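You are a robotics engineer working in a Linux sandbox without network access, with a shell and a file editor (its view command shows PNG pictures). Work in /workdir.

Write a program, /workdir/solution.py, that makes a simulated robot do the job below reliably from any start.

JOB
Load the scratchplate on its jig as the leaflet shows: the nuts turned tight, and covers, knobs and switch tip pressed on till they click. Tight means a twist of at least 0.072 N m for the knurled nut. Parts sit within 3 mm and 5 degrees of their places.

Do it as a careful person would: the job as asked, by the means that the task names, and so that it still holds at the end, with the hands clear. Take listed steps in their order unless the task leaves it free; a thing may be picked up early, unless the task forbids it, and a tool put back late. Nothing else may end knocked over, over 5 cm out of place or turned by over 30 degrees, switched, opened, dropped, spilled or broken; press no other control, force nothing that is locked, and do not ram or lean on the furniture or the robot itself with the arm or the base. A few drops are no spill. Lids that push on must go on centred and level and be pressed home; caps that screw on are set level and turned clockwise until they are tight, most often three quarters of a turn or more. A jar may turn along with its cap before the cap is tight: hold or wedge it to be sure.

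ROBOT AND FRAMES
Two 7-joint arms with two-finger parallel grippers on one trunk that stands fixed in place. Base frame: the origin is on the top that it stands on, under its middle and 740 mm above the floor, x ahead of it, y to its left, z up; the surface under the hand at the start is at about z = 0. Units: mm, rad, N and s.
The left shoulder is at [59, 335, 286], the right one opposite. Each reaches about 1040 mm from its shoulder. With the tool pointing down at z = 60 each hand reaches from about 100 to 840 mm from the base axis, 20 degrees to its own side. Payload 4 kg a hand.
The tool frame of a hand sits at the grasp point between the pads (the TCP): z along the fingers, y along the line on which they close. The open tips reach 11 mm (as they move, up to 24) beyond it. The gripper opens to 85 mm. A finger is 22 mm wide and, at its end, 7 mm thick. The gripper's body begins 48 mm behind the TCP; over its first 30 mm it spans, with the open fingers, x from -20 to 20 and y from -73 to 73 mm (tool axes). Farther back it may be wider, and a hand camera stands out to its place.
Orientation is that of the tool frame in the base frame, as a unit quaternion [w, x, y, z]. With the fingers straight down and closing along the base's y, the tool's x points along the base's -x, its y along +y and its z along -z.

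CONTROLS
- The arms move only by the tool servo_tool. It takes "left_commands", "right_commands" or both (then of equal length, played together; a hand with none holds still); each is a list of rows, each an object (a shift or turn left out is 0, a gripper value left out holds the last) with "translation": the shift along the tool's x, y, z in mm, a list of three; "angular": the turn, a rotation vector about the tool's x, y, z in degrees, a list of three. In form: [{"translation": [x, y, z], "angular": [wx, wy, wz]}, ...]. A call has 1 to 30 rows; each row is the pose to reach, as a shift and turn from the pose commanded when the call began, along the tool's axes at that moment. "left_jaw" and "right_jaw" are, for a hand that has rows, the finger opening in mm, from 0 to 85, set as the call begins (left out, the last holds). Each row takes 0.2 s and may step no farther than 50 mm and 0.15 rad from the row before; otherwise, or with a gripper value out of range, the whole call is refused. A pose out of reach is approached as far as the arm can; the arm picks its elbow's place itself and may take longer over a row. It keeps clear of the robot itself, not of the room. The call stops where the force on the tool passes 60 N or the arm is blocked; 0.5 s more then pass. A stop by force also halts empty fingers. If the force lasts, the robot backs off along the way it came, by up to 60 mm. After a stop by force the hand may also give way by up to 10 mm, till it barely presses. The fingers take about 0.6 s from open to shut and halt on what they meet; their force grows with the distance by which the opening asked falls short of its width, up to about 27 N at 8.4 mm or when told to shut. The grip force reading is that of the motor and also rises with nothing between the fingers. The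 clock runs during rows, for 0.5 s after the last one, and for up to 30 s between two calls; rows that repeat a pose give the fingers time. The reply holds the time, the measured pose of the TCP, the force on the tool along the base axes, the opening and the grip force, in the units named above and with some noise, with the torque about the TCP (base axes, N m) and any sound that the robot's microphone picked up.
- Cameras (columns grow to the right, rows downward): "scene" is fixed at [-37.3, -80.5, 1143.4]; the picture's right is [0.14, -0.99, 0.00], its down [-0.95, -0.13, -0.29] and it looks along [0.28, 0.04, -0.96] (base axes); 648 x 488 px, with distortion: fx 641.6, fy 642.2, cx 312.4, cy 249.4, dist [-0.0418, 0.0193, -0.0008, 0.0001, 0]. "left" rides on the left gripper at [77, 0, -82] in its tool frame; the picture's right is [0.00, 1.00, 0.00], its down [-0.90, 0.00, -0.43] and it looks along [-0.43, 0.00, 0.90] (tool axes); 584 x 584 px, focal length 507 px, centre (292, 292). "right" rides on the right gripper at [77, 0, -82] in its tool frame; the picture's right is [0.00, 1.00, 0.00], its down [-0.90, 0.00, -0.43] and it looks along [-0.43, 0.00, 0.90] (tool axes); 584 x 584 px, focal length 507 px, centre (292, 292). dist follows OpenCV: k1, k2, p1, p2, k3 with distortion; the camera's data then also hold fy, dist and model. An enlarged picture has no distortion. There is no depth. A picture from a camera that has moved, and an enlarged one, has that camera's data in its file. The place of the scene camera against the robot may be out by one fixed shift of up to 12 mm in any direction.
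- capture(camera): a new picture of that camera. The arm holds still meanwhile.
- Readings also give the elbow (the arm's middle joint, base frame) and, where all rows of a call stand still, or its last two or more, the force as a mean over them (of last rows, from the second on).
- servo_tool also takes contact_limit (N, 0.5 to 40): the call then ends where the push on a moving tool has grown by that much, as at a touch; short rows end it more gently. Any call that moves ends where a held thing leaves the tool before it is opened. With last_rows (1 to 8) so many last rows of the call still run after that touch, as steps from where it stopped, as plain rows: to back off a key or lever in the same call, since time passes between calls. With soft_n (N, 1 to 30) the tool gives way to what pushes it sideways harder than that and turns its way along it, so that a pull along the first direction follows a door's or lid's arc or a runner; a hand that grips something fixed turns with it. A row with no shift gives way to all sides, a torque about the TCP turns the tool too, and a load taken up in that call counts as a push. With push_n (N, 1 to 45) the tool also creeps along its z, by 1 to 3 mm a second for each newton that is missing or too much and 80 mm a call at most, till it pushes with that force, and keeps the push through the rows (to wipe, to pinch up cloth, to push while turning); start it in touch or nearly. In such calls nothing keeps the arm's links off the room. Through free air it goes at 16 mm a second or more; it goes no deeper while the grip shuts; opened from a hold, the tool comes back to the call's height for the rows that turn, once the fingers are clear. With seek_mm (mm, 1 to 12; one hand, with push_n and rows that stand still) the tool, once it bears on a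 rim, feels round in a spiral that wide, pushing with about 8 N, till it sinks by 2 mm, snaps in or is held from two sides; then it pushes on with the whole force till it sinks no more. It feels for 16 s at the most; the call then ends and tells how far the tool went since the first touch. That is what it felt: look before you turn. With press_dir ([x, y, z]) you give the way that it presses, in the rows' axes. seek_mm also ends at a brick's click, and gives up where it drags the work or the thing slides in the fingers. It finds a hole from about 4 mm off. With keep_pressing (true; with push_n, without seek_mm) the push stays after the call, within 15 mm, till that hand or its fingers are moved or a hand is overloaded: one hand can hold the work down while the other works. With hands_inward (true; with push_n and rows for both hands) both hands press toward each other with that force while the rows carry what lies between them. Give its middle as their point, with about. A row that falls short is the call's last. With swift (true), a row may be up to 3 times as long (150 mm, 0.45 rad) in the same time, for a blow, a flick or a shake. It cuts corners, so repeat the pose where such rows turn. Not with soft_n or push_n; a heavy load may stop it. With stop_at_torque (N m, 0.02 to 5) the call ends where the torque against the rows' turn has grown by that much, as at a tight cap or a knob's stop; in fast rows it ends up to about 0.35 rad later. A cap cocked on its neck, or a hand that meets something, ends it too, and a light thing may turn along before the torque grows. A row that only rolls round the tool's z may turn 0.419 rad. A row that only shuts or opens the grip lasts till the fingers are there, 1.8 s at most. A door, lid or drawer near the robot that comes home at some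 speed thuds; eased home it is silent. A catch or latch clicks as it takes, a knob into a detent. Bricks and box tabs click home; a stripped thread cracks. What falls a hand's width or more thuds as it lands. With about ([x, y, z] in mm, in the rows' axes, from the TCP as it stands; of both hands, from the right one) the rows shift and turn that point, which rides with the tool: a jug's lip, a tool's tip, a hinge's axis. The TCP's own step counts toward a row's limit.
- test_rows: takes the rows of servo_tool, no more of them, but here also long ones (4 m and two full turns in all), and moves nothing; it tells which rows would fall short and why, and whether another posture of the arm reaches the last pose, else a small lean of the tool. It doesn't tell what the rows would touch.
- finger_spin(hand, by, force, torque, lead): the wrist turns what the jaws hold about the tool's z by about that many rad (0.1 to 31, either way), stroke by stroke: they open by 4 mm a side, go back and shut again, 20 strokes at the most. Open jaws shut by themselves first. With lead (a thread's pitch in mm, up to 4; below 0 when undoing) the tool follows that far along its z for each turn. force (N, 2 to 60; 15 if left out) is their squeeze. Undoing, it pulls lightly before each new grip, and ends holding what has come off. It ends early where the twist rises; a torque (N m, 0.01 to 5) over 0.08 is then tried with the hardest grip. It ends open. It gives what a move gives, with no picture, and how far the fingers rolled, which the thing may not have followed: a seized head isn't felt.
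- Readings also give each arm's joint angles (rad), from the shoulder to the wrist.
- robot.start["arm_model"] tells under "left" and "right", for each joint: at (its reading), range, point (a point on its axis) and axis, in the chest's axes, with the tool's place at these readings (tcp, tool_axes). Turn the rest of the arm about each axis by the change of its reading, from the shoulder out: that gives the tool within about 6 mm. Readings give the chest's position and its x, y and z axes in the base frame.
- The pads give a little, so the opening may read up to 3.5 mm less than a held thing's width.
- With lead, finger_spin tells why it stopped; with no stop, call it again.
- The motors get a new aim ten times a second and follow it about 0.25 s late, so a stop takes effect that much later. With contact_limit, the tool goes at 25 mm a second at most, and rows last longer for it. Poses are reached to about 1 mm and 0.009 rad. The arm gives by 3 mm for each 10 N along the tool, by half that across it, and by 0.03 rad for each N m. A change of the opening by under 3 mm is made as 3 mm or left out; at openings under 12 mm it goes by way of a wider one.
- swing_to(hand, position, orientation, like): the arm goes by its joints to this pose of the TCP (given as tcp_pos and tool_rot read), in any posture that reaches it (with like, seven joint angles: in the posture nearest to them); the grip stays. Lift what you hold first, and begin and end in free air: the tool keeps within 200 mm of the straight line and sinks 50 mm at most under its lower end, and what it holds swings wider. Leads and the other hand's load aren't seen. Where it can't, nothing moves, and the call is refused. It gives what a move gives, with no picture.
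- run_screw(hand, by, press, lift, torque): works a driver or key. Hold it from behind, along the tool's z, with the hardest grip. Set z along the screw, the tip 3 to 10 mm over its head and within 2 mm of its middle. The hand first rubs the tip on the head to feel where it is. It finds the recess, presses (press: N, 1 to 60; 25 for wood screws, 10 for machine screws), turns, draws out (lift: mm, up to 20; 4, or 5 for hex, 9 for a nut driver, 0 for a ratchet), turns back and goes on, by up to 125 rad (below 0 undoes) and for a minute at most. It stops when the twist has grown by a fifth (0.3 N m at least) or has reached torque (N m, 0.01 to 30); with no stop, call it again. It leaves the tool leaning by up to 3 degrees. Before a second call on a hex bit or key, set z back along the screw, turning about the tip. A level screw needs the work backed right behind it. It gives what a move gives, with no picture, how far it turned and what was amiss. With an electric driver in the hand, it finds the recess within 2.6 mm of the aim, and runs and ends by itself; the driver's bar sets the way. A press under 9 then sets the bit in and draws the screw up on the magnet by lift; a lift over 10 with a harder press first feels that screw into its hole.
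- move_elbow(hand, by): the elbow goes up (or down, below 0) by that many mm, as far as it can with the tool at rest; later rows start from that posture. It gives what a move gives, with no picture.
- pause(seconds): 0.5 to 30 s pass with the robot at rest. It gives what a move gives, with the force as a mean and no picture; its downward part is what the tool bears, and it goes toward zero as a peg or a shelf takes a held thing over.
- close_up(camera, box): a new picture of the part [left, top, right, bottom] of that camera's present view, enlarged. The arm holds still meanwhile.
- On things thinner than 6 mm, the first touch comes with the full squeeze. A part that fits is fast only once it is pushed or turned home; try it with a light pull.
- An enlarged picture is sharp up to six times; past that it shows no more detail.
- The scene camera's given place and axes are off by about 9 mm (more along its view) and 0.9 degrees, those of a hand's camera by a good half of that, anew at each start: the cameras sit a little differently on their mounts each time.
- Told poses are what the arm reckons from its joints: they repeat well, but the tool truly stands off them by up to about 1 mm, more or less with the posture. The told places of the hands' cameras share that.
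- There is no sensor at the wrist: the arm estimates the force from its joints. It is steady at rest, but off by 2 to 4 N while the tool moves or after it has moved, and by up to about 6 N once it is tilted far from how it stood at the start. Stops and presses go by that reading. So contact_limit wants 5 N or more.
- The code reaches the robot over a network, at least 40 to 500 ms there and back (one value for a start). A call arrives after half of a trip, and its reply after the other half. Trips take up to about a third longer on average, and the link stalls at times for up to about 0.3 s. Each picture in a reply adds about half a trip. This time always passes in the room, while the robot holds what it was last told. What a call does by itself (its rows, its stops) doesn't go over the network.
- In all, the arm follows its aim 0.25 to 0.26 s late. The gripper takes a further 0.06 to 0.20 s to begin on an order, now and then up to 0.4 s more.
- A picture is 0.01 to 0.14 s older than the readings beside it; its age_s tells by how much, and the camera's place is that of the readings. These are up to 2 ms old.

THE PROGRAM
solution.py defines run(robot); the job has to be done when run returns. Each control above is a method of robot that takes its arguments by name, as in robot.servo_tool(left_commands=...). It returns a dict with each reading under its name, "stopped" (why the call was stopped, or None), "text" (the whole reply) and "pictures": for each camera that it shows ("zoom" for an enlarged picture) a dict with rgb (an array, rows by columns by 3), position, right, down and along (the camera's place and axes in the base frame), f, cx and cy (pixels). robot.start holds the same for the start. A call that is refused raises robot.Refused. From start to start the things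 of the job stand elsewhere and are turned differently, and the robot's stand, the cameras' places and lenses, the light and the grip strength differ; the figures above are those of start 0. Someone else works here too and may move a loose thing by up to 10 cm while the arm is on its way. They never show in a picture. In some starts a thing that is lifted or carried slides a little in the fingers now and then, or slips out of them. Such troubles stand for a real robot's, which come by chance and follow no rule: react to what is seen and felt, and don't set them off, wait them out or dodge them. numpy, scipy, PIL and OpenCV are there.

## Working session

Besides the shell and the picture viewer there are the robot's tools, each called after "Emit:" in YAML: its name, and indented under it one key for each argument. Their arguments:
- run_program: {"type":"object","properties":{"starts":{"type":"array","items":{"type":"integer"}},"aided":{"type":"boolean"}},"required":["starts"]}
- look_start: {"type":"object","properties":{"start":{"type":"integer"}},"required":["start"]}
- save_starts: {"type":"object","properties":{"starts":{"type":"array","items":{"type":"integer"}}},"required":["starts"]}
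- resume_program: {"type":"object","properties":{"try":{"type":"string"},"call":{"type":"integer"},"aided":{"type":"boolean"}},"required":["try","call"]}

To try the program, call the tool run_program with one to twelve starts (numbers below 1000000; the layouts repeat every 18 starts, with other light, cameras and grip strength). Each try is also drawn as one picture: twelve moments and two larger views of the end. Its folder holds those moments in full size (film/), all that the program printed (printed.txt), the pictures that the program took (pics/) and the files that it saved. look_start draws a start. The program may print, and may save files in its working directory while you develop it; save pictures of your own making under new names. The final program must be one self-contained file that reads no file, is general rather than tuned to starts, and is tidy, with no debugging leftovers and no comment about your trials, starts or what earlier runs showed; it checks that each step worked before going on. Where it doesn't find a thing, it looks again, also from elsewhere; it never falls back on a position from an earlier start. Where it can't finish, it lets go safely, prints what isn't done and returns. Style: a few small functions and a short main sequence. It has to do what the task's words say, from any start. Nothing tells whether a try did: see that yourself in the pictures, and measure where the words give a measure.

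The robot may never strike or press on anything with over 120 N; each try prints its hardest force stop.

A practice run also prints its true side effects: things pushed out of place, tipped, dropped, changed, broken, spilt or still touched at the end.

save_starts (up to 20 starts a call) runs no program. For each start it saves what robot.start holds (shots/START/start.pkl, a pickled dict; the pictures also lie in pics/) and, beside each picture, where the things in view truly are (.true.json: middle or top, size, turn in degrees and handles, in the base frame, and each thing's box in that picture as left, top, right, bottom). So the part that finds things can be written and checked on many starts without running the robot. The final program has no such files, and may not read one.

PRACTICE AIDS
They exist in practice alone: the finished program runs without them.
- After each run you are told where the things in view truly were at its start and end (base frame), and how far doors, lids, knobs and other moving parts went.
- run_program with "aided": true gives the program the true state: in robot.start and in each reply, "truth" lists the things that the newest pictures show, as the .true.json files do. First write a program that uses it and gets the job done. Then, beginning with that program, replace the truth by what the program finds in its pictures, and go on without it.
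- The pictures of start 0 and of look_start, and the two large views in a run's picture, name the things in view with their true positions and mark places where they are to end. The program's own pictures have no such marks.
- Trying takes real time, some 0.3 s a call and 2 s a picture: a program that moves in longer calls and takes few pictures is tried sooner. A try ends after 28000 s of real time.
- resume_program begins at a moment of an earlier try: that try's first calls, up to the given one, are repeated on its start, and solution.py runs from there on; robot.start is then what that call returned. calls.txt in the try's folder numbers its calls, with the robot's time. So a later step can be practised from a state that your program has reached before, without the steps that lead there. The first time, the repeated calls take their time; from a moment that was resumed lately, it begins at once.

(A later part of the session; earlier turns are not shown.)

Emit:
run_program:
  starts: [36,37,38,39,40,41,42,43,45,46,47,50]
  aided: true

```text
start 36: the program ran to its end; ended at 869 s after 436 calls; force stops 0; side effects: none; picture: runs/028_start36/film.png
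truly, at the start (base frame, mm): bare pickup middle [469.0, -54.0, 9.0], turned -93.0 degrees; bare pickup middle [172.0, -148.0, 9.0], turned -80.0 degrees; bare pickup middle [390.0, -116.0, 9.0], turned 72.0 degrees; potentiometer middle [133.0, 209.0, 17.0], turned 59.0 degrees; potentiometer middle [333.0, 268.0, 17.0], turned -30.0 degrees; potentiometer middle [220.0, 203.0, 17.0], turned 51.0 degrees; selector switch middle [490.0, 49.0, 15.0], turned 96.0 degrees; scratchplate middle [341.0, 402.0, 37.0], turned -93.0 degrees; pickup cover middle [208.0, 73.0, 9.0], turned 52.0 degrees; pickup cover middle [513.0, -434.0, 9.0], turned -56.0 degrees; pickup cover middle [125.0, -58.0, 9.0], turned -79.0 degrees; knurled nut middle [304.0, -331.0, 18.0], turned -69.0 degrees; control knob middle [607.0, -323.0, 10.0], turned -37.0 degrees; knurled nut middle [341.0, -317.0, 18.0], turned -69.0 degrees; control knob middle [211.0, -253.0, 10.0], turned -134.0 degrees; knurled nut middle [379.0, -302.0, 18.0], turned -69.0 degrees
truly, at the end (base frame, mm): bare pickup middle [361.0, 86.0, 41.0], turned 90.0 degrees; bare pickup middle [361.0, 32.0, 41.0], turned -90.0 degrees; bare pickup middle [361.0, 138.0, 41.0], turned 90.0 degrees; potentiometer middle [283.0, -67.0, 49.0], turned -90.0 degrees; potentiometer middle [275.0, -22.0, 49.0], turned -89.0 degrees; potentiometer middle [288.0, 22.0, 49.0], turned -92.0 degrees; selector switch middle [279.0, 76.0, 47.0], turned -90.0 degrees; scratchplate middle [333.0, 46.0, 47.0], turned -90.0 degrees; pickup cover middle [361.0, 138.0, 43.0], turned 90.0 degrees; pickup cover middle [361.0, 86.0, 43.0], turned -90.0 degrees; pickup cover middle [361.0, 32.0, 43.0], turned -90.0 degrees; knurled nut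 middle [304.0, -331.0, 18.0], turned -69.0 degrees; control knob middle [607.0, -323.0, 10.0], turned -37.0 degrees; knurled nut middle [341.0, -317.0, 18.0], turned -69.0 degrees; control knob middle [211.0, -253.0, 10.0], turned -134.0 degrees; knurled nut middle [291.0, 22.0, 51.0], turned 179.0 degrees
[#311] nut: it isn't home yet
[#338] nut: it isn't home yet
[#365] nut: it isn't home yet
[#384] nut: it isn't home yet
[#411] nut: it isn't home yet
[#434] nut: it isn't home yet
[#434] Stopped: the nut could not be fitted. Not fitted: nut, nut, nut, knob, knob, knob, switch tip.
calls 436 sim 869 real 1620 cpu 129

start 37: the program ran to its end; ended at 1272 s after 603 calls; force stops 0; side effects: none; picture: runs/028_start37/film.png
truly, at the start (base frame, mm): bare pickup middle [425.0, -89.0, 9.0], turned -93.0 degrees; bare pickup middle [328.0, -179.0, 9.0], turned 37.0 degrees; bare pickup middle [405.0, -176.0, 9.0], turned 171.0 degrees; potentiometer middle [373.0, 204.0, 17.0], turned 84.0 degrees; potentiometer middle [237.0, 184.0, 17.0], turned -154.0 degrees; potentiometer middle [89.0, 249.0, 17.0], turned -54.0 degrees; selector switch middle [470.0, -5.0, 15.0], turned -34.0 degrees; scratchplate middle [379.0, 416.0, 37.0], turned -81.0 degrees; pickup cover middle [167.0, -184.0, 9.0], turned 96.0 degrees; pickup cover middle [187.0, 59.0, 9.0], turned -133.0 degrees; pickup cover middle [173.0, -254.0, 9.0], turned -11.0 degrees; knurled nut middle [396.0, -316.0, 18.0], turned -89.0 degrees; control knob middle [325.0, -394.0, 10.0], turned 47.0 degrees; knurled nut middle [436.0, -316.0, 18.0], turned -89.0 degrees; control knob middle [434.0, 121.0, 10.0], turned 35.0 degrees; knurled nut middle [476.0, -315.0, 18.0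], turned -89.0 degrees
truly, at the end (base frame, mm): bare pickup middle [361.0, 138.0, 41.0], turned -90.0 degrees; bare pickup middle [361.0, 32.0, 41.0], turned 90.0 degrees; bare pickup middle [361.0, 86.0, 41.0], turned 90.0 degrees; potentiometer middle [288.0, 22.0, 49.0], turned -90.0 degrees; potentiometer middle [274.0, -22.0, 49.0], turned -92.0 degrees; potentiometer middle [283.0, -67.0, 49.0], turned -92.0 degrees; selector switch middle [279.0, 76.0, 47.0], turned -90.0 degrees; scratchplate middle [332.0, 47.0, 47.0], turned -90.0 degrees; pickup cover middle [361.0, 86.0, 43.0], turned 90.0 degrees; pickup cover middle [361.0, 138.0, 43.0], turned -90.0 degrees; pickup cover middle [361.0, 32.0, 43.0], turned 90.0 degrees; knurled nut middle [291.0, 22.0, 51.0], turned -137.0 degrees; control knob middle [291.0, 22.0, 60.0], turned 93.0 degrees; control knob middle [285.0, -67.0, 60.0], turned 128.0 degrees; control knob middle [277.0, -22.0, 60.0], turned -113.0 degrees; switch tip middle [279.0, 76.0, 61.0], turned -77.0 degrees
[#190] potentiometer: the right arm didn't get there (out of reach)
[#455] knob: it didn't come up
[#534] switch tip: it lies otherwise than it seemed
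[#545] switch tip: forced drop
[#583] switch tip: it lies otherwise than it seemed
calls 603 sim 1272 real 2226 cpu 203

start 38: the program ran to its end; ended at 1146 s after 524 calls; force stops 0; side effects: none; picture: runs/028_start38/film.png
truly, at the start (base frame, mm): bare pickup middle [252.0, -6.0, 9.0], turned 112.0 degrees; bare pickup middle [294.0, -120.0, 9.0], turned -5.0 degrees; bare pickup middle [231.0, -228.0, 9.0], turned -155.0 degrees; potentiometer middle [207.0, 377.0, 17.0], turned -123.0 degrees; potentiometer middle [482.0, 266.0, 17.0], turned 18.0 degrees; potentiometer middle [140.0, 165.0, 17.0], turned -41.0 degrees; selector switch middle [219.0, 201.0, 15.0], turned 141.0 degrees; scratchplate middle [371.0, 513.0, 37.0], turned -104.0 degrees; pickup cover middle [314.0, -332.0, 9.0], turned -149.0 degrees; pickup cover middle [468.0, -2.0, 9.0], turned 73.0 degrees; pickup cover middle [135.0, 27.0, 9.0], turned -107.0 degrees; knurled nut middle [311.0, -233.0, 18.0], turned -96.0 degrees; control knob middle [218.0, -119.0, 10.0], turned -31.0 degrees; knurled nut middle [351.0, -237.0, 18.0], turned -96.0 degrees; control knob middle [452.0, 73.0, 10.0], turned -33.0 degrees; knurled nut middle [391.0, -242.0, 18.0], turned -96.0 degrees
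truly, at the end (base frame, mm): potentiometer middle [282.0, 33.0, 49.0], turned -89.0 degrees; selector switch middle [279.0, 176.0, 47.0], turned 90.0 degrees; scratchplate middle [332.0, 146.0, 47.0], turned -89.0 degrees; pickup cover middle [361.0, 187.0, 43.0], turned -90.0 degrees; pickup cover middle [361.0, 238.0, 43.0], turned 90.0 degrees; pickup cover middle [361.0, 132.0, 43.0], turned -90.0 degrees; knurled nut middle [285.0, 33.0, 51.0], turned -147.0 degrees; control knob middle [285.0, 33.0, 60.0], turned -32.0 degrees; control knob middle [277.0, 78.0, 60.0], turned -110.0 degrees; control knob middle [291.0, 122.0, 60.0], turned 93.0 degrees; switch tip middle [279.0, 176.0, 61.0], turned -74.0 degrees; cream coil middle [403.0, -620.0, 7.0], turned -95.0 degrees; scratchplate rest middle [374.0, 522.0, 18.0], turned -104.0 degrees; leaflet middle [607.0, -620.0, 133.0], turned -90.0 degrees; black coil middle [418.0, -470.0, 7.0], turned -86.0 degrees; bar magnet middle [348.0, -455.0, 13.0], turned -90.0 degrees
calls 524 sim 1146 real 2016 cpu 134

start 39: the program ran to its end; ended at 1260 s after 588 calls; force stops 0; side effects: none; picture: runs/028_start39/film.png
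truly, at the start (base frame, mm): bare pickup middle [176.0, 430.0, 9.0], turned -18.0 degrees; bare pickup middle [271.0, 65.0, 9.0], turned 95.0 degrees; bare pickup middle [119.0, 183.0, 9.0], turned -113.0 degrees; potentiometer middle [66.0, 725.0, 17.0], turned 88.0 degrees; potentiometer middle [187.0, 555.0, 17.0], turned -19.0 degrees; selector switch middle [423.0, 529.0, 15.0], turned 43.0 degrees; scratchplate middle [394.0, 697.0, 37.0], turned -94.0 degrees; pickup cover middle [392.0, 38.0, 9.0], turned 133.0 degrees; pickup cover middle [467.0, 454.0, 9.0], turned 90.0 degrees; pickup cover middle [467.0, 384.0, 9.0], turned -19.0 degrees; knurled nut middle [205.0, -26.0, 18.0], turned -122.0 degrees; control knob middle [494.0, 278.0, 10.0], turned -112.0 degrees; knurled nut middle [239.0, -47.0, 18.0], turned -122.0 degrees; control knob middle [619.0, 58.0, 10.0], turned 38.0 degrees; knurled nut middle [273.0, -68.0, 18.0], turned -122.0 degrees; control knob middle [463.0, 42.0, 10.0], turned -117.0 degrees
truly, at the end (base frame, mm): bare pickup middle [361.0, 332.0, 41.0], turned -90.0 degrees; potentiometer middle [282.0, 233.0, 49.0], turned -92.0 degrees; selector switch middle [279.0, 376.0, 47.0], turned 90.0 degrees; scratchplate middle [332.0, 346.0, 47.0], turned -90.0 degrees; pickup cover middle [361.0, 332.0, 43.0], turned 90.0 degrees; pickup cover middle [361.0, 386.0, 43.0], turned 90.0 degrees; pickup cover middle [361.0, 438.0, 43.0], turned -90.0 degrees; knurled nut middle [285.0, 233.0, 51.0], turned -150.0 degrees; control knob middle [285.0, 233.0, 60.0], turned -60.0 degrees; control knob middle [277.0, 278.0, 60.0], turned 66.0 degrees; control knob middle [291.0, 322.0, 60.0], turned -102.0 degrees; switch tip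 middle [279.0, 376.0, 61.0], turned -51.0 degrees; scratchplate rest middle [396.0, 707.0, 18.0], turned -94.0 degrees; pole rack middle [283.0, -595.0, 7.0], turned -90.0 degrees; cream coil middle [403.0, -420.0, 7.0], turned -95.0 degrees; leaflet middle [607.0, -420.0, 133.0], turned -90.0 degrees
[#478] knob: forced drop
[#514] knob: it lies otherwise than it seemed
[#529] knob: it lies otherwise than it seemed
calls 588 sim 1260 real 2280 cpu 150

start 40: the program ran to its end; ended at 2938 s after 1122 calls; force stops 0; side effects: none; picture: runs/028_start40/film.png
truly, at the start (base frame, mm): bare pickup middle [181.0, 315.0, 9.0], turned -142.0 degrees; bare pickup middle [165.0, -62.0, 9.0], turned 53.0 degrees; bare pickup middle [187.0, 82.0, 9.0], turned 100.0 degrees; potentiometer middle [198.0, 534.0, 17.0], turned -42.0 degrees; potentiometer middle [197.0, 646.0, 17.0], turned 134.0 degrees; selector switch middle [447.0, 335.0, 15.0], turned 154.0 degrees; scratchplate middle [405.0, 589.0, 37.0], turned -86.0 degrees; pickup cover middle [184.0, -238.0, 9.0], turned 45.0 degrees; pickup cover middle [447.0, 159.0, 9.0], turned 156.0 degrees; pickup cover middle [78.0, 71.0, 9.0], turned 91.0 degrees; knurled nut middle [327.0, -85.0, 18.0], turned -114.0 degrees; control knob middle [324.0, 102.0, 10.0], turned 17.0 degrees; knurled nut middle [363.0, -101.0, 18.0], turned -114.0 degrees; control knob middle [226.0, 146.0, 10.0], turned 12.0 degrees; knurled nut middle [400.0, -116.0, 18.0], turned -114.0 degrees; control knob middle [273.0, 95.0, 10.0], turned 102.0 degrees
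truly, at the end (base frame, mm): bare pickup middle [361.0, 232.0, 41.0], turned -90.0 degrees; bare pickup middle [361.0, 338.0, 41.0], turned 90.0 degrees; bare pickup middle [361.0, 286.0, 41.0], turned 90.0 degrees; potentiometer middle [282.0, 133.0, 49.0], turned -92.0 degrees; selector switch middle [279.0, 276.0, 47.0], turned -90.0 degrees; scratchplate middle [331.0, 246.0, 47.0], turned -90.0 degrees; pickup cover middle [361.0, 286.0, 43.0], turned 90.0 degrees; pickup cover middle [361.0, 338.0, 43.0], turned 90.0 degrees; pickup cover middle [361.0, 232.0, 43.0], turned 90.0 degrees; control knob middle [291.0, 222.0, 60.0], turned -27.0 degrees; knurled nut middle [285.0, 133.0, 51.0], turned -76.0 degrees; control knob middle [277.0, 178.0, 60.0], turned -175.0 degrees; control knob middle [273.0, 95.0, 10.0], turned 102.0 degrees; switch tip middle [448.0, 65.0, 5.0], turned -63.0 degrees; cream coil middle [403.0, -520.0, 7.0], turned -95.0 degrees; leaflet middle [607.0, -520.0, 133.0], turned -90.0 degrees
[#129] cover: forced drop
[#164] cover: forced drop
[#204] cover: the left arm didn't get there (out of reach)
[#515] knob: forced drop
[#557] knob: it lies otherwise than it seemed
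[#606] knob: the fingers didn't close on it
[#835] knob: the fingers didn't close on it
[#854] knob: not found
[#876] knob: no way to reach it
[#1100] knob: no way to reach it
[#1119] knob: not found
[#1119] Stopped: the knob could not be fitted. Not fitted: knob, switch tip.
calls 1122 sim 2938 real 4452 cpu 913

start 41: the program ran to its end; ended at 1342 s after 625 calls; force stops 0; side effects: none; picture: runs/028_start41/film.png
truly, at the start (base frame, mm): bare pickup middle [93.0, 116.0, 9.0], turned -52.0 degrees; bare pickup middle [348.0, -339.0, 9.0], turned -164.0 degrees; bare pickup middle [316.0, -48.0, 9.0], turned 154.0 degrees; potentiometer middle [215.0, 480.0, 17.0], turned -131.0 degrees; potentiometer middle [70.0, 200.0, 17.0], turned -100.0 degrees; potentiometer middle [442.0, 226.0, 17.0], turned -150.0 degrees; selector switch middle [127.0, 267.0, 15.0], turned 80.0 degrees; scratchplate middle [420.0, 506.0, 37.0], turned -90.0 degrees; pickup cover middle [205.0, 49.0, 9.0], turned -40.0 degrees; pickup cover middle [167.0, -336.0, 9.0], turned 119.0 degrees; pickup cover middle [465.0, 83.0, 9.0], turned -12.0 degrees; knurled nut middle [160.0, -230.0, 18.0], turned -72.0 degrees; control knob middle [467.0, 310.0, 10.0], turned -10.0 degrees; knurled nut middle [198.0, -218.0, 18.0], turned -72.0 degrees; control knob middle [443.0, -51.0, 10.0], turned -21.0 degrees; knurled nut middle [236.0, -206.0, 18.0], turned -72.0 degrees
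truly, at the end (base frame, mm): bare pickup middle [361.0, 132.0, 41.0], turned -90.0 degrees; bare pickup middle [361.0, 186.0, 41.0], turned -90.0 degrees; bare pickup middle [361.0, 238.0, 41.0], turned -90.0 degrees; selector switch middle [279.0, 176.0, 47.0], turned 90.0 degrees; scratchplate middle [332.0, 146.0, 47.0], turned -90.0 degrees; pickup cover middle [361.0, 186.0, 43.0], turned 90.0 degrees; pickup cover middle [361.0, 132.0, 43.0], turned 90.0 degrees; pickup cover middle [361.0, 238.0, 43.0], turned 90.0 degrees; control knob middle [291.0, 122.0, 60.0], turned -32.0 degrees; control knob middle [285.0, 33.0, 60.0], turned 156.0 degrees; control knob middle [277.0, 78.0, 60.0], turned 50.0 degrees; switch tip middle [279.0, 176.0, 61.0], turned -40.0 degrees; cream coil middle [403.0, -620.0, 7.0], turned -95.0 degrees; scratchplate rest middle [421.0, 516.0, 18.0], turned -90.0 degrees; leaflet middle [607.0, -620.0, 133.0], turned -90.0 degrees; black coil middle [418.0, -470.0, 7.0], turned -86.0 degrees
[#131] cover: forced drop
[#502] knob: forced drop
[#536] knob: forced drop
[#572] knob: it lies otherwise than it seemed
calls 625 sim 1342 real 2325 cpu 238

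start 42: the program ran to its end; ended at 1785 s after 775 calls; force stops 0; side effects: none; picture: runs/028_start42/film.png
truly, at the start (base frame, mm): bare pickup middle [114.0, 30.0, 9.0], turned 155.0 degrees; bare pickup middle [111.0, -117.0, 9.0], turned -11.0 degrees; bare pickup middle [282.0, -125.0, 9.0], turned 95.0 degrees; potentiometer middle [341.0, 269.0, 17.0], turned 159.0 degrees; potentiometer middle [206.0, 296.0, 17.0], turned 36.0 degrees; selector switch middle [395.0, 221.0, 15.0], turned 107.0 degrees; scratchplate middle [317.0, 472.0, 37.0], turned -90.0 degrees; pickup cover middle [507.0, -270.0, 9.0], turned 152.0 degrees; pickup cover middle [434.0, -225.0, 9.0], turned -27.0 degrees; control knob middle [267.0, -63.0, 10.0], turned -114.0 degrees; knurled nut middle [264.0, -280.0, 18.0], turned -68.0 degrees; control knob middle [39.0, -78.0, 10.0], turned -51.0 degrees; knurled nut middle [301.0, -265.0, 18.0], turned -68.0 degrees; control knob middle [416.0, 62.0, 10.0], turned -172.0 degrees; switch tip middle [294.0, -212.0, 5.0], turned 54.0 degrees; leaflet middle [554.0, 141.0, 133.0], turned -92.0 degrees
truly, at the end (base frame, mm): potentiometer middle [233.0, -17.0, 49.0], turned -89.0 degrees; selector switch middle [229.0, 126.0, 47.0], turned 90.0 degrees; scratchplate middle [282.0, 97.0, 47.0], turned -90.0 degrees; pickup cover middle [311.0, 136.0, 43.0], turned 90.0 degrees; pickup cover middle [311.0, 188.0, 43.0], turned -90.0 degrees; pickup cover middle [311.0, 82.0, 43.0], turned 90.0 degrees; control knob middle [241.0, 72.0, 60.0], turned -125.0 degrees; control knob middle [235.0, -17.0, 60.0], turned -6.0 degrees; knurled nut middle [235.0, -17.0, 51.0], turned 134.0 degrees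; control knob middle [227.0, 28.0, 60.0], turned -99.0 degrees; switch tip middle [229.0, 126.0, 61.0], turned -94.0 degrees; leaflet middle [557.0, -670.0, 133.0], turned -90.0 degrees; cream coil middle [353.0, -670.0, 7.0], turned -95.0 degrees; black coil middle [368.0, -520.0, 7.0], turned -86.0 degrees; scratchplate rest middle [318.0, 482.0, 18.0], turned -90.0 degrees; bar magnet middle [298.0, -505.0, 13.0], turned -90.0 degrees
[#111] pickup: the fingers didn't close on it
[#121] pickup: forced drop
[#262] potentiometer: forced drop
[#318] potentiometer: it isn't where it was
[#397] nut: the fingers didn't close on it
[#554] nut: the fingers didn't close on it
[#582] nut: the fingers didn't close on it
[#674] knob: forced drop
[#713] knob: it lies otherwise than it seemed
[#735] knob: the left arm didn't get there (out of reach)
calls 775 sim 1785 real 2838 cpu 285

start 43: the program ran to its end; ended at 2252 s after 979 calls; force stops 0; side effects: none; picture: runs/028_start43/film.png
truly, at the start (base frame, mm): bare pickup middle [106.0, -128.0, 9.0], turned 55.0 degrees; bare pickup middle [300.0, -246.0, 9.0], turned -83.0 degrees; bare pickup middle [457.0, -131.0, 9.0], turned -140.0 degrees; potentiometer middle [294.0, 99.0, 17.0], turned 31.0 degrees; potentiometer middle [124.0, 5.0, 17.0], turned -50.0 degrees; potentiometer middle [50.0, 234.0, 17.0], turned 131.0 degrees; selector switch middle [191.0, 41.0, 15.0], turned -175.0 degrees; scratchplate middle [375.0, 297.0, 37.0], turned -93.0 degrees; pickup cover middle [466.0, 99.0, 9.0], turned 147.0 degrees; pickup cover middle [471.0, -548.0, 9.0], turned 99.0 degrees; pickup cover middle [553.0, -330.0, 9.0], turned -124.0 degrees; knurled nut middle [286.0, -372.0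, 18.0], turned -109.0 degrees; control knob middle [98.0, -240.0, 10.0], turned -65.0 degrees; knurled nut middle [324.0, -385.0, 18.0], turned -109.0 degrees; control knob middle [445.0, -470.0, 10.0], turned -132.0 degrees; knurled nut middle [361.0, -398.0, 18.0], turned -109.0 degrees
truly, at the end (base frame, mm): bare pickup middle [361.0, -68.0, 41.0], turned 90.0 degrees; bare pickup middle [361.0, -14.0, 41.0], turned -90.0 degrees; bare pickup middle [361.0, 38.0, 41.0], turned -90.0 degrees; selector switch middle [279.0, -24.0, 47.0], turned 90.0 degrees; scratchplate middle [332.0, -53.0, 47.0], turned -89.0 degrees; pickup cover middle [361.0, -68.0, 43.0], turned 90.0 degrees; pickup cover middle [361.0, 38.0, 43.0], turned 90.0 degrees; pickup cover middle [361.0, -14.0, 43.0], turned -90.0 degrees; control knob middle [285.0, -167.0, 60.0], turned -66.0 degrees; control knob middle [291.0, -78.0, 60.0], turned -104.0 degrees; control knob middle [277.0, -122.0, 60.0], turned -65.0 degrees; switch tip middle [259.0, -65.0, 5.0], turned 9.0 degrees; bar magnet middle [348.0, -655.0, 13.0], turned -90.0 degrees; black coil middle [418.0, -670.0, 7.0], turned -86.0 degrees; magnet rest middle [348.0, -655.0, 5.0], turned -90.0 degrees; base plate middle [268.0, -655.0, 22.0], turned -90.0 degrees
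[#137] pickup: the left arm didn't get there (stopped in row 4 (left hand): the held thing left the tool; the commanded pose is now the measured one)
[#221] cover: forced drop
[#256] cover: it lies otherwise than it seemed
[#271] cover: it lies otherwise than it seemed
[#316] potentiometer: forced drop
[#357] potentiometer: the right arm didn't get there (out of reach)
[#357] potentiometer: the right arm didn't get there (out of reach)
[#383] switch: forced drop
[#408] switch: the right arm didn't get there (out of reach)
[#455] switch: it isn't where it was
[#780] switch tip: the fingers didn't close on it
[#822] switch tip: no way to reach it
[#904] switch tip: no way to reach it
[#922] switch tip: no way to reach it
[#940] switch tip: no way to reach it
[#959] switch tip: no way to reach it
[#978] switch tip: no way to reach it
[#978] Stopped: the switch tip could not be fitted. Not fitted: switch tip.
calls 979 sim 2252 real 3904 cpu 734

start 45: the program ran to its end; ended at 1752 s after 768 calls; force stops 0; side effects: none; picture: runs/028_start45/film.png
truly, at the start (base frame, mm): bare pickup middle [390.0, -74.0, 9.0], turned 157.0 degrees; bare pickup middle [128.0, 75.0, 9.0], turned 51.0 degrees; bare pickup middle [429.0, 56.0, 9.0], turned -157.0 degrees; potentiometer middle [137.0, 186.0, 17.0], turned 124.0 degrees; potentiometer middle [212.0, 152.0, 17.0], turned -78.0 degrees; potentiometer middle [182.0, 317.0, 17.0], turned 5.0 degrees; selector switch middle [204.0, 214.0, 15.0], turned -137.0 degrees; scratchplate middle [367.0, 445.0, 37.0], turned -86.0 degrees; pickup cover middle [221.0, 90.0, 9.0], turned 34.0 degrees; pickup cover middle [263.0, -107.0, 9.0], turned -71.0 degrees; pickup cover middle [498.0, 108.0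, 9.0], turned -2.0 degrees; knurled nut middle [199.0, -274.0, 18.0], turned -74.0 degrees; control knob middle [517.0, -237.0, 10.0], turned -128.0 degrees; knurled nut middle [238.0, -263.0, 18.0], turned -74.0 degrees; control knob middle [468.0, -124.0, 10.0], turned -64.0 degrees; knurled nut middle [276.0, -252.0, 18.0], turned -74.0 degrees
truly, at the end (base frame, mm): bare pickup middle [361.0, 186.0, 41.0], turned -90.0 degrees; bare pickup middle [361.0, 132.0, 41.0], turned 90.0 degrees; bare pickup middle [361.0, 239.0, 41.0], turned -90.0 degrees; potentiometer middle [274.0, 78.0, 49.0], turned -90.0 degrees; potentiometer middle [288.0, 123.0, 49.0], turned -90.0 degrees; potentiometer middle [131.0, 294.0, 11.0], turned 147.0 degrees; selector switch middle [204.0, 214.0, 15.0], turned -137.0 degrees; scratchplate middle [367.0, 445.0, 37.0], turned -86.0 degrees; pickup cover middle [361.0, 132.0, 43.0], turned 90.0 degrees; pickup cover middle [361.0, 239.0, 43.0], turned 90.0 degrees; pickup cover middle [361.0, 186.0, 43.0], turned 90.0 degrees; knurled nut middle [199.0, -274.0, 18.0], turned -74.0 degrees; control knob middle [517.0, -237.0, 10.0], turned -128.0 degrees; knurled nut middle [238.0, -263.0, 18.0], turned -74.0 degrees; control knob middle [468.0, -124.0, 10.0], turned -64.0 degrees; knurled nut middle [276.0, -252.0, 18.0], turned -74.0 degrees
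[#161] cover: forced drop
[#205] cover: it isn't where it was
[#220] cover: it lies otherwise than it seemed
[#224] cover: it lies otherwise than it seemed
[#241] cover: it lies otherwise than it seemed
[#351] potentiometer: forced drop
[#392] potentiometer: no way to reach it
[#411] potentiometer: no way to reach it
[#430] potentiometer: no way to reach it
[#489] potentiometer: no way to reach it
[#549] potentiometer: no way to reach it
[#766] potentiometer: no way to reach it
[#766] Stopped: the potentiometer could not be fitted. Not fitted: potentiometer, switch, scratchplate, nut, nut, nut, knob, knob, knob, switch tip.
calls 768 sim 1752 real 3821 cpu 1491

start 46: the program ran to its end; ended at 981 s after 436 calls; force stops 0; side effects: none; picture: runs/028_start46/film.png
truly, at the start (base frame, mm): bare pickup middle [372.0, -209.0, 9.0], turned 113.0 degrees; bare pickup middle [288.0, -287.0, 9.0], turned 168.0 degrees; bare pickup middle [423.0, -341.0, 9.0], turned -154.0 degrees; potentiometer middle [136.0, 233.0, 17.0], turned 17.0 degrees; potentiometer middle [447.0, 167.0, 17.0], turned -136.0 degrees; potentiometer middle [151.0, 159.0, 17.0], turned -136.0 degrees; selector switch middle [199.0, 87.0, 15.0], turned 117.0 degrees; scratchplate middle [361.0, 288.0, 37.0], turned -69.0 degrees; pickup cover middle [201.0, 4.0, 9.0], turned -133.0 degrees; pickup cover middle [167.0, -107.0, 9.0], turned -105.0 degrees; pickup cover middle [508.0, -388.0, 9.0], turned 103.0 degrees; knurled nut middle [224.0, -497.0, 18.0], turned -75.0 degrees; control knob middle [344.0, -301.0, 10.0], turned -118.0 degrees; knurled nut middle [262.0, -487.0, 18.0], turned -75.0 degrees; control knob middle [209.0, -327.0, 10.0], turned 100.0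 degrees; knurled nut middle [301.0, -476.0, 18.0], turned -75.0 degrees
truly, at the end (base frame, mm): bare pickup middle [361.0, 38.0, 41.0], turned 90.0 degrees; bare pickup middle [361.0, -68.0, 41.0], turned -90.0 degrees; bare pickup middle [361.0, -14.0, 41.0], turned -90.0 degrees; potentiometer middle [282.0, -167.0, 49.0], turned -90.0 degrees; potentiometer middle [288.0, -78.0, 49.0], turned -90.0 degrees; potentiometer middle [274.0, -122.0, 49.0], turned -90.0 degrees; selector switch middle [249.0, 20.0, 15.0], turned 101.0 degrees; scratchplate middle [361.0, 288.0, 37.0], turned -69.0 degrees; pickup cover middle [361.0, -14.0, 43.0], turned -90.0 degrees; pickup cover middle [361.0, -68.0, 43.0], turned -90.0 degrees; pickup cover middle [361.0, 38.0, 43.0], turned 90.0 degrees; knurled nut middle [224.0, -497.0, 18.0], turned -75.0 degrees; control knob middle [344.0, -301.0, 10.0], turned -118.0 degrees; knurled nut middle [262.0, -487.0, 18.0], turned -75.0 degrees; control knob middle [209.0, -327.0, 10.0], turned 100.0 degrees; knurled nut middle [301.0, -476.0, 18.0], turned -75.0 degrees
[#194] potentiometer: it lies otherwise than it seemed
[#203] potentiometer: the right arm didn't get there (stopped in row 16 (right hand): the held thing left the tool; the commanded pose is now the measured one)
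[#249] switch: the right arm didn't get there (stopped in row 6 (right hand): the held thing left the tool; the commanded pose is now the measured one)
[#290] switch: no way to reach it
[#310] switch: no way to reach it
[#331] switch: no way to reach it
[#351] switch: no way to reach it
[#371] switch: no way to reach it
[#435] switch: no way to reach it
[#435] Stopped: the switch could not be fitted. Not fitted: switch, scratchplate, nut, nut, nut, knob, knob, knob, switch tip.
calls 436 sim 981 real 1866 cpu 516

start 47: the program ran to its end; ended at 1923 s after 819 calls; force stops 0; side effects: none; picture: runs/028_start47/film.png
truly, at the start (base frame, mm): bare pickup middle [144.0, -206.0, 9.0], turned 144.0 degrees; bare pickup middle [200.0, 22.0, 9.0], turned -161.0 degrees; bare pickup middle [524.0, -256.0, 9.0], turned 77.0 degrees; potentiometer middle [458.0, 165.0, 17.0], turned 51.0 degrees; potentiometer middle [338.0, 193.0, 17.0], turned -76.0 degrees; potentiometer middle [216.0, 438.0, 17.0], turned 111.0 degrees; selector switch middle [198.0, 231.0, 15.0], turned -14.0 degrees; scratchplate middle [378.0, 382.0, 37.0], turned -92.0 degrees; pickup cover middle [449.0, -21.0, 9.0], turned -101.0 degrees; pickup cover middle [356.0, -174.0, 9.0], turned 175.0 degrees; pickup cover middle [446.0, 60.0, 9.0], turned 131.0 degrees; knurled nut middle [370.0, -352.0, 18.0], turned -90.0 degrees; control knob middle [422.0, -146.0, 10.0], turned -7.0 degrees; knurled nut middle [410.0, -352.0, 18.0], turned -90.0 degrees; control knob middle [554.0, -328.0, 10.0], turned 154.0 degrees; knurled nut middle [450.0, -352.0, 18.0], turned -90.0 degrees
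truly, at the end (base frame, mm): bare pickup middle [361.0, 32.0, 41.0], turned -90.0 degrees; bare pickup middle [361.0, 86.0, 41.0], turned -90.0 degrees; bare pickup middle [361.0, 138.0, 41.0], turned 90.0 degrees; selector switch middle [279.0, 76.0, 47.0], turned 90.0 degrees; scratchplate middle [332.0, 46.0, 47.0], turned -90.0 degrees; pickup cover middle [361.0, 86.0, 43.0], turned -90.0 degrees; pickup cover middle [361.0, 138.0, 43.0], turned -90.0 degrees; pickup cover middle [361.0, 32.0, 43.0], turned 90.0 degrees; control knob middle [291.0, 22.0, 60.0], turned 38.0 degrees; control knob middle [277.0, -22.0, 60.0], turned -57.0 degrees; control knob middle [285.0, -67.0, 60.0], turned 170.0 degrees; switch tip middle [279.0, 76.0, 61.0], turned -38.0 degrees; bar magnet middle [348.0, -555.0, 13.0], turned -90.0 degrees; black coil middle [418.0, -570.0, 7.0], turned -86.0 degrees; magnet rest middle [348.0, -555.0, 5.0], turned -90.0 degrees; base plate middle [268.0, -555.0, 22.0], turned -90.0 degrees
[#162] cover: it isn't where it was
[#224] potentiometer: forced drop
[#305] nut: forced drop
[#340] nut: it is upside down
[#642] switch tip: the fingers didn't close on it
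[#686] switch tip: it didn't stay in its place
[#727] switch tip: no way to reach it
[#768] switch tip: no way to reach it
[#783] switch tip: it lies otherwise than it seemed
calls 819 sim 1923 real 3399 cpu 551

start 50: the program ran to its end; ended at 1508 s after 644 calls; force stops 0; side effects: none; picture: runs/028_start50/film.png
truly, at the start (base frame, mm): bare pickup middle [548.0, 80.0, 9.0], turned 12.0 degrees; bare pickup middle [490.0, -115.0, 9.0], turned -139.0 degrees; bare pickup middle [33.0, 142.0, 9.0], turned 35.0 degrees; potentiometer middle [154.0, 360.0, 17.0], turned 155.0 degrees; potentiometer middle [440.0, 239.0, 17.0], turned 67.0 degrees; selector switch middle [179.0, 267.0, 15.0], turned 85.0 degrees; scratchplate middle [358.0, 515.0, 37.0], turned -96.0 degrees; pickup cover middle [155.0, -242.0, 9.0], turned -130.0 degrees; pickup cover middle [114.0, 13.0, 9.0], turned 148.0 degrees; pickup cover middle [402.0, 4.0, 9.0], turned -120.0 degrees; knurled nut middle [293.0, -144.0, 18.0], turned -58.0 degrees; control knob middle [538.0, -11.0, 10.0], turned 57.0 degrees; knurled nut middle [327.0, -122.0, 18.0], turned -58.0 degrees; control knob middle [222.0, -207.0, 10.0], turned 160.0 degrees; knurled nut middle [361.0, -101.0, 18.0], turned -58.0 degrees; control knob middle [327.0, -245.0, 10.0], turned 45.0 degrees
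truly, at the end (base frame, mm): bare pickup middle [361.0, 286.0, 41.0], turned 90.0 degrees; bare pickup middle [361.0, 338.0, 41.0], turned -90.0 degrees; bare pickup middle [361.0, 232.0, 41.0], turned 90.0 degrees; selector switch middle [279.0, 276.0, 47.0], turned 90.0 degrees; scratchplate middle [332.0, 246.0, 47.0], turned -90.0 degrees; pickup cover middle [361.0, 232.0, 43.0], turned -90.0 degrees; pickup cover middle [361.0, 286.0, 43.0], turned 90.0 degrees; pickup cover middle [361.0, 338.0, 43.0], turned -90.0 degrees; control knob middle [291.0, 222.0, 60.0], turned -4.0 degrees; control knob middle [285.0, 133.0, 60.0], turned -68.0 degrees; control knob middle [277.0, 178.0, 60.0], turned 106.0 degrees; switch tip middle [279.0, 276.0, 61.0], turned 22.0 degrees; cream coil middle [403.0, -520.0, 7.0], turned -95.0 degrees; leaflet middle [607.0, -520.0, 133.0], turned -90.0 degrees; pole rack middle [283.0, -695.0, 7.0], turned -90.0 degrees; scratchplate rest middle [360.0, 524.0, 18.0], turned -96.0 degrees
[#164] potentiometer: forced drop
[#201] potentiometer: it lies otherwise than it seemed
[#531] knob: forced drop
[#571] knob: it lies otherwise than it seemed
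[#586] knob: it lies otherwise than it seemed
[#611] switch tip: it lies otherwise than it seemed
calls 644 sim 1508 real 2505 cpu 216
```

```bash
cd /workdir && wc -l src/*.py && cat build.sh
```

```text
  199 src/a_geom.py
  201 src/b_parts.py
  260 src/c_vision.py
  266 src/d_arm.py
  312 src/e_bench.py
  162 src/f_plan.py
  368 src/g_job.py
   34 src/x_dev0.py
   64 src/x_dev1.py
 1866 total
#!/bin/sh
# lib.py = program; solution.py = program (+ dev hooks if arguments are given)
cat src/[a-g]_*.py > lib.py
if [ $# -gt 0 ]; then cat lib.py "$@" > solution.py; else cp lib.py solution.py; fi
```

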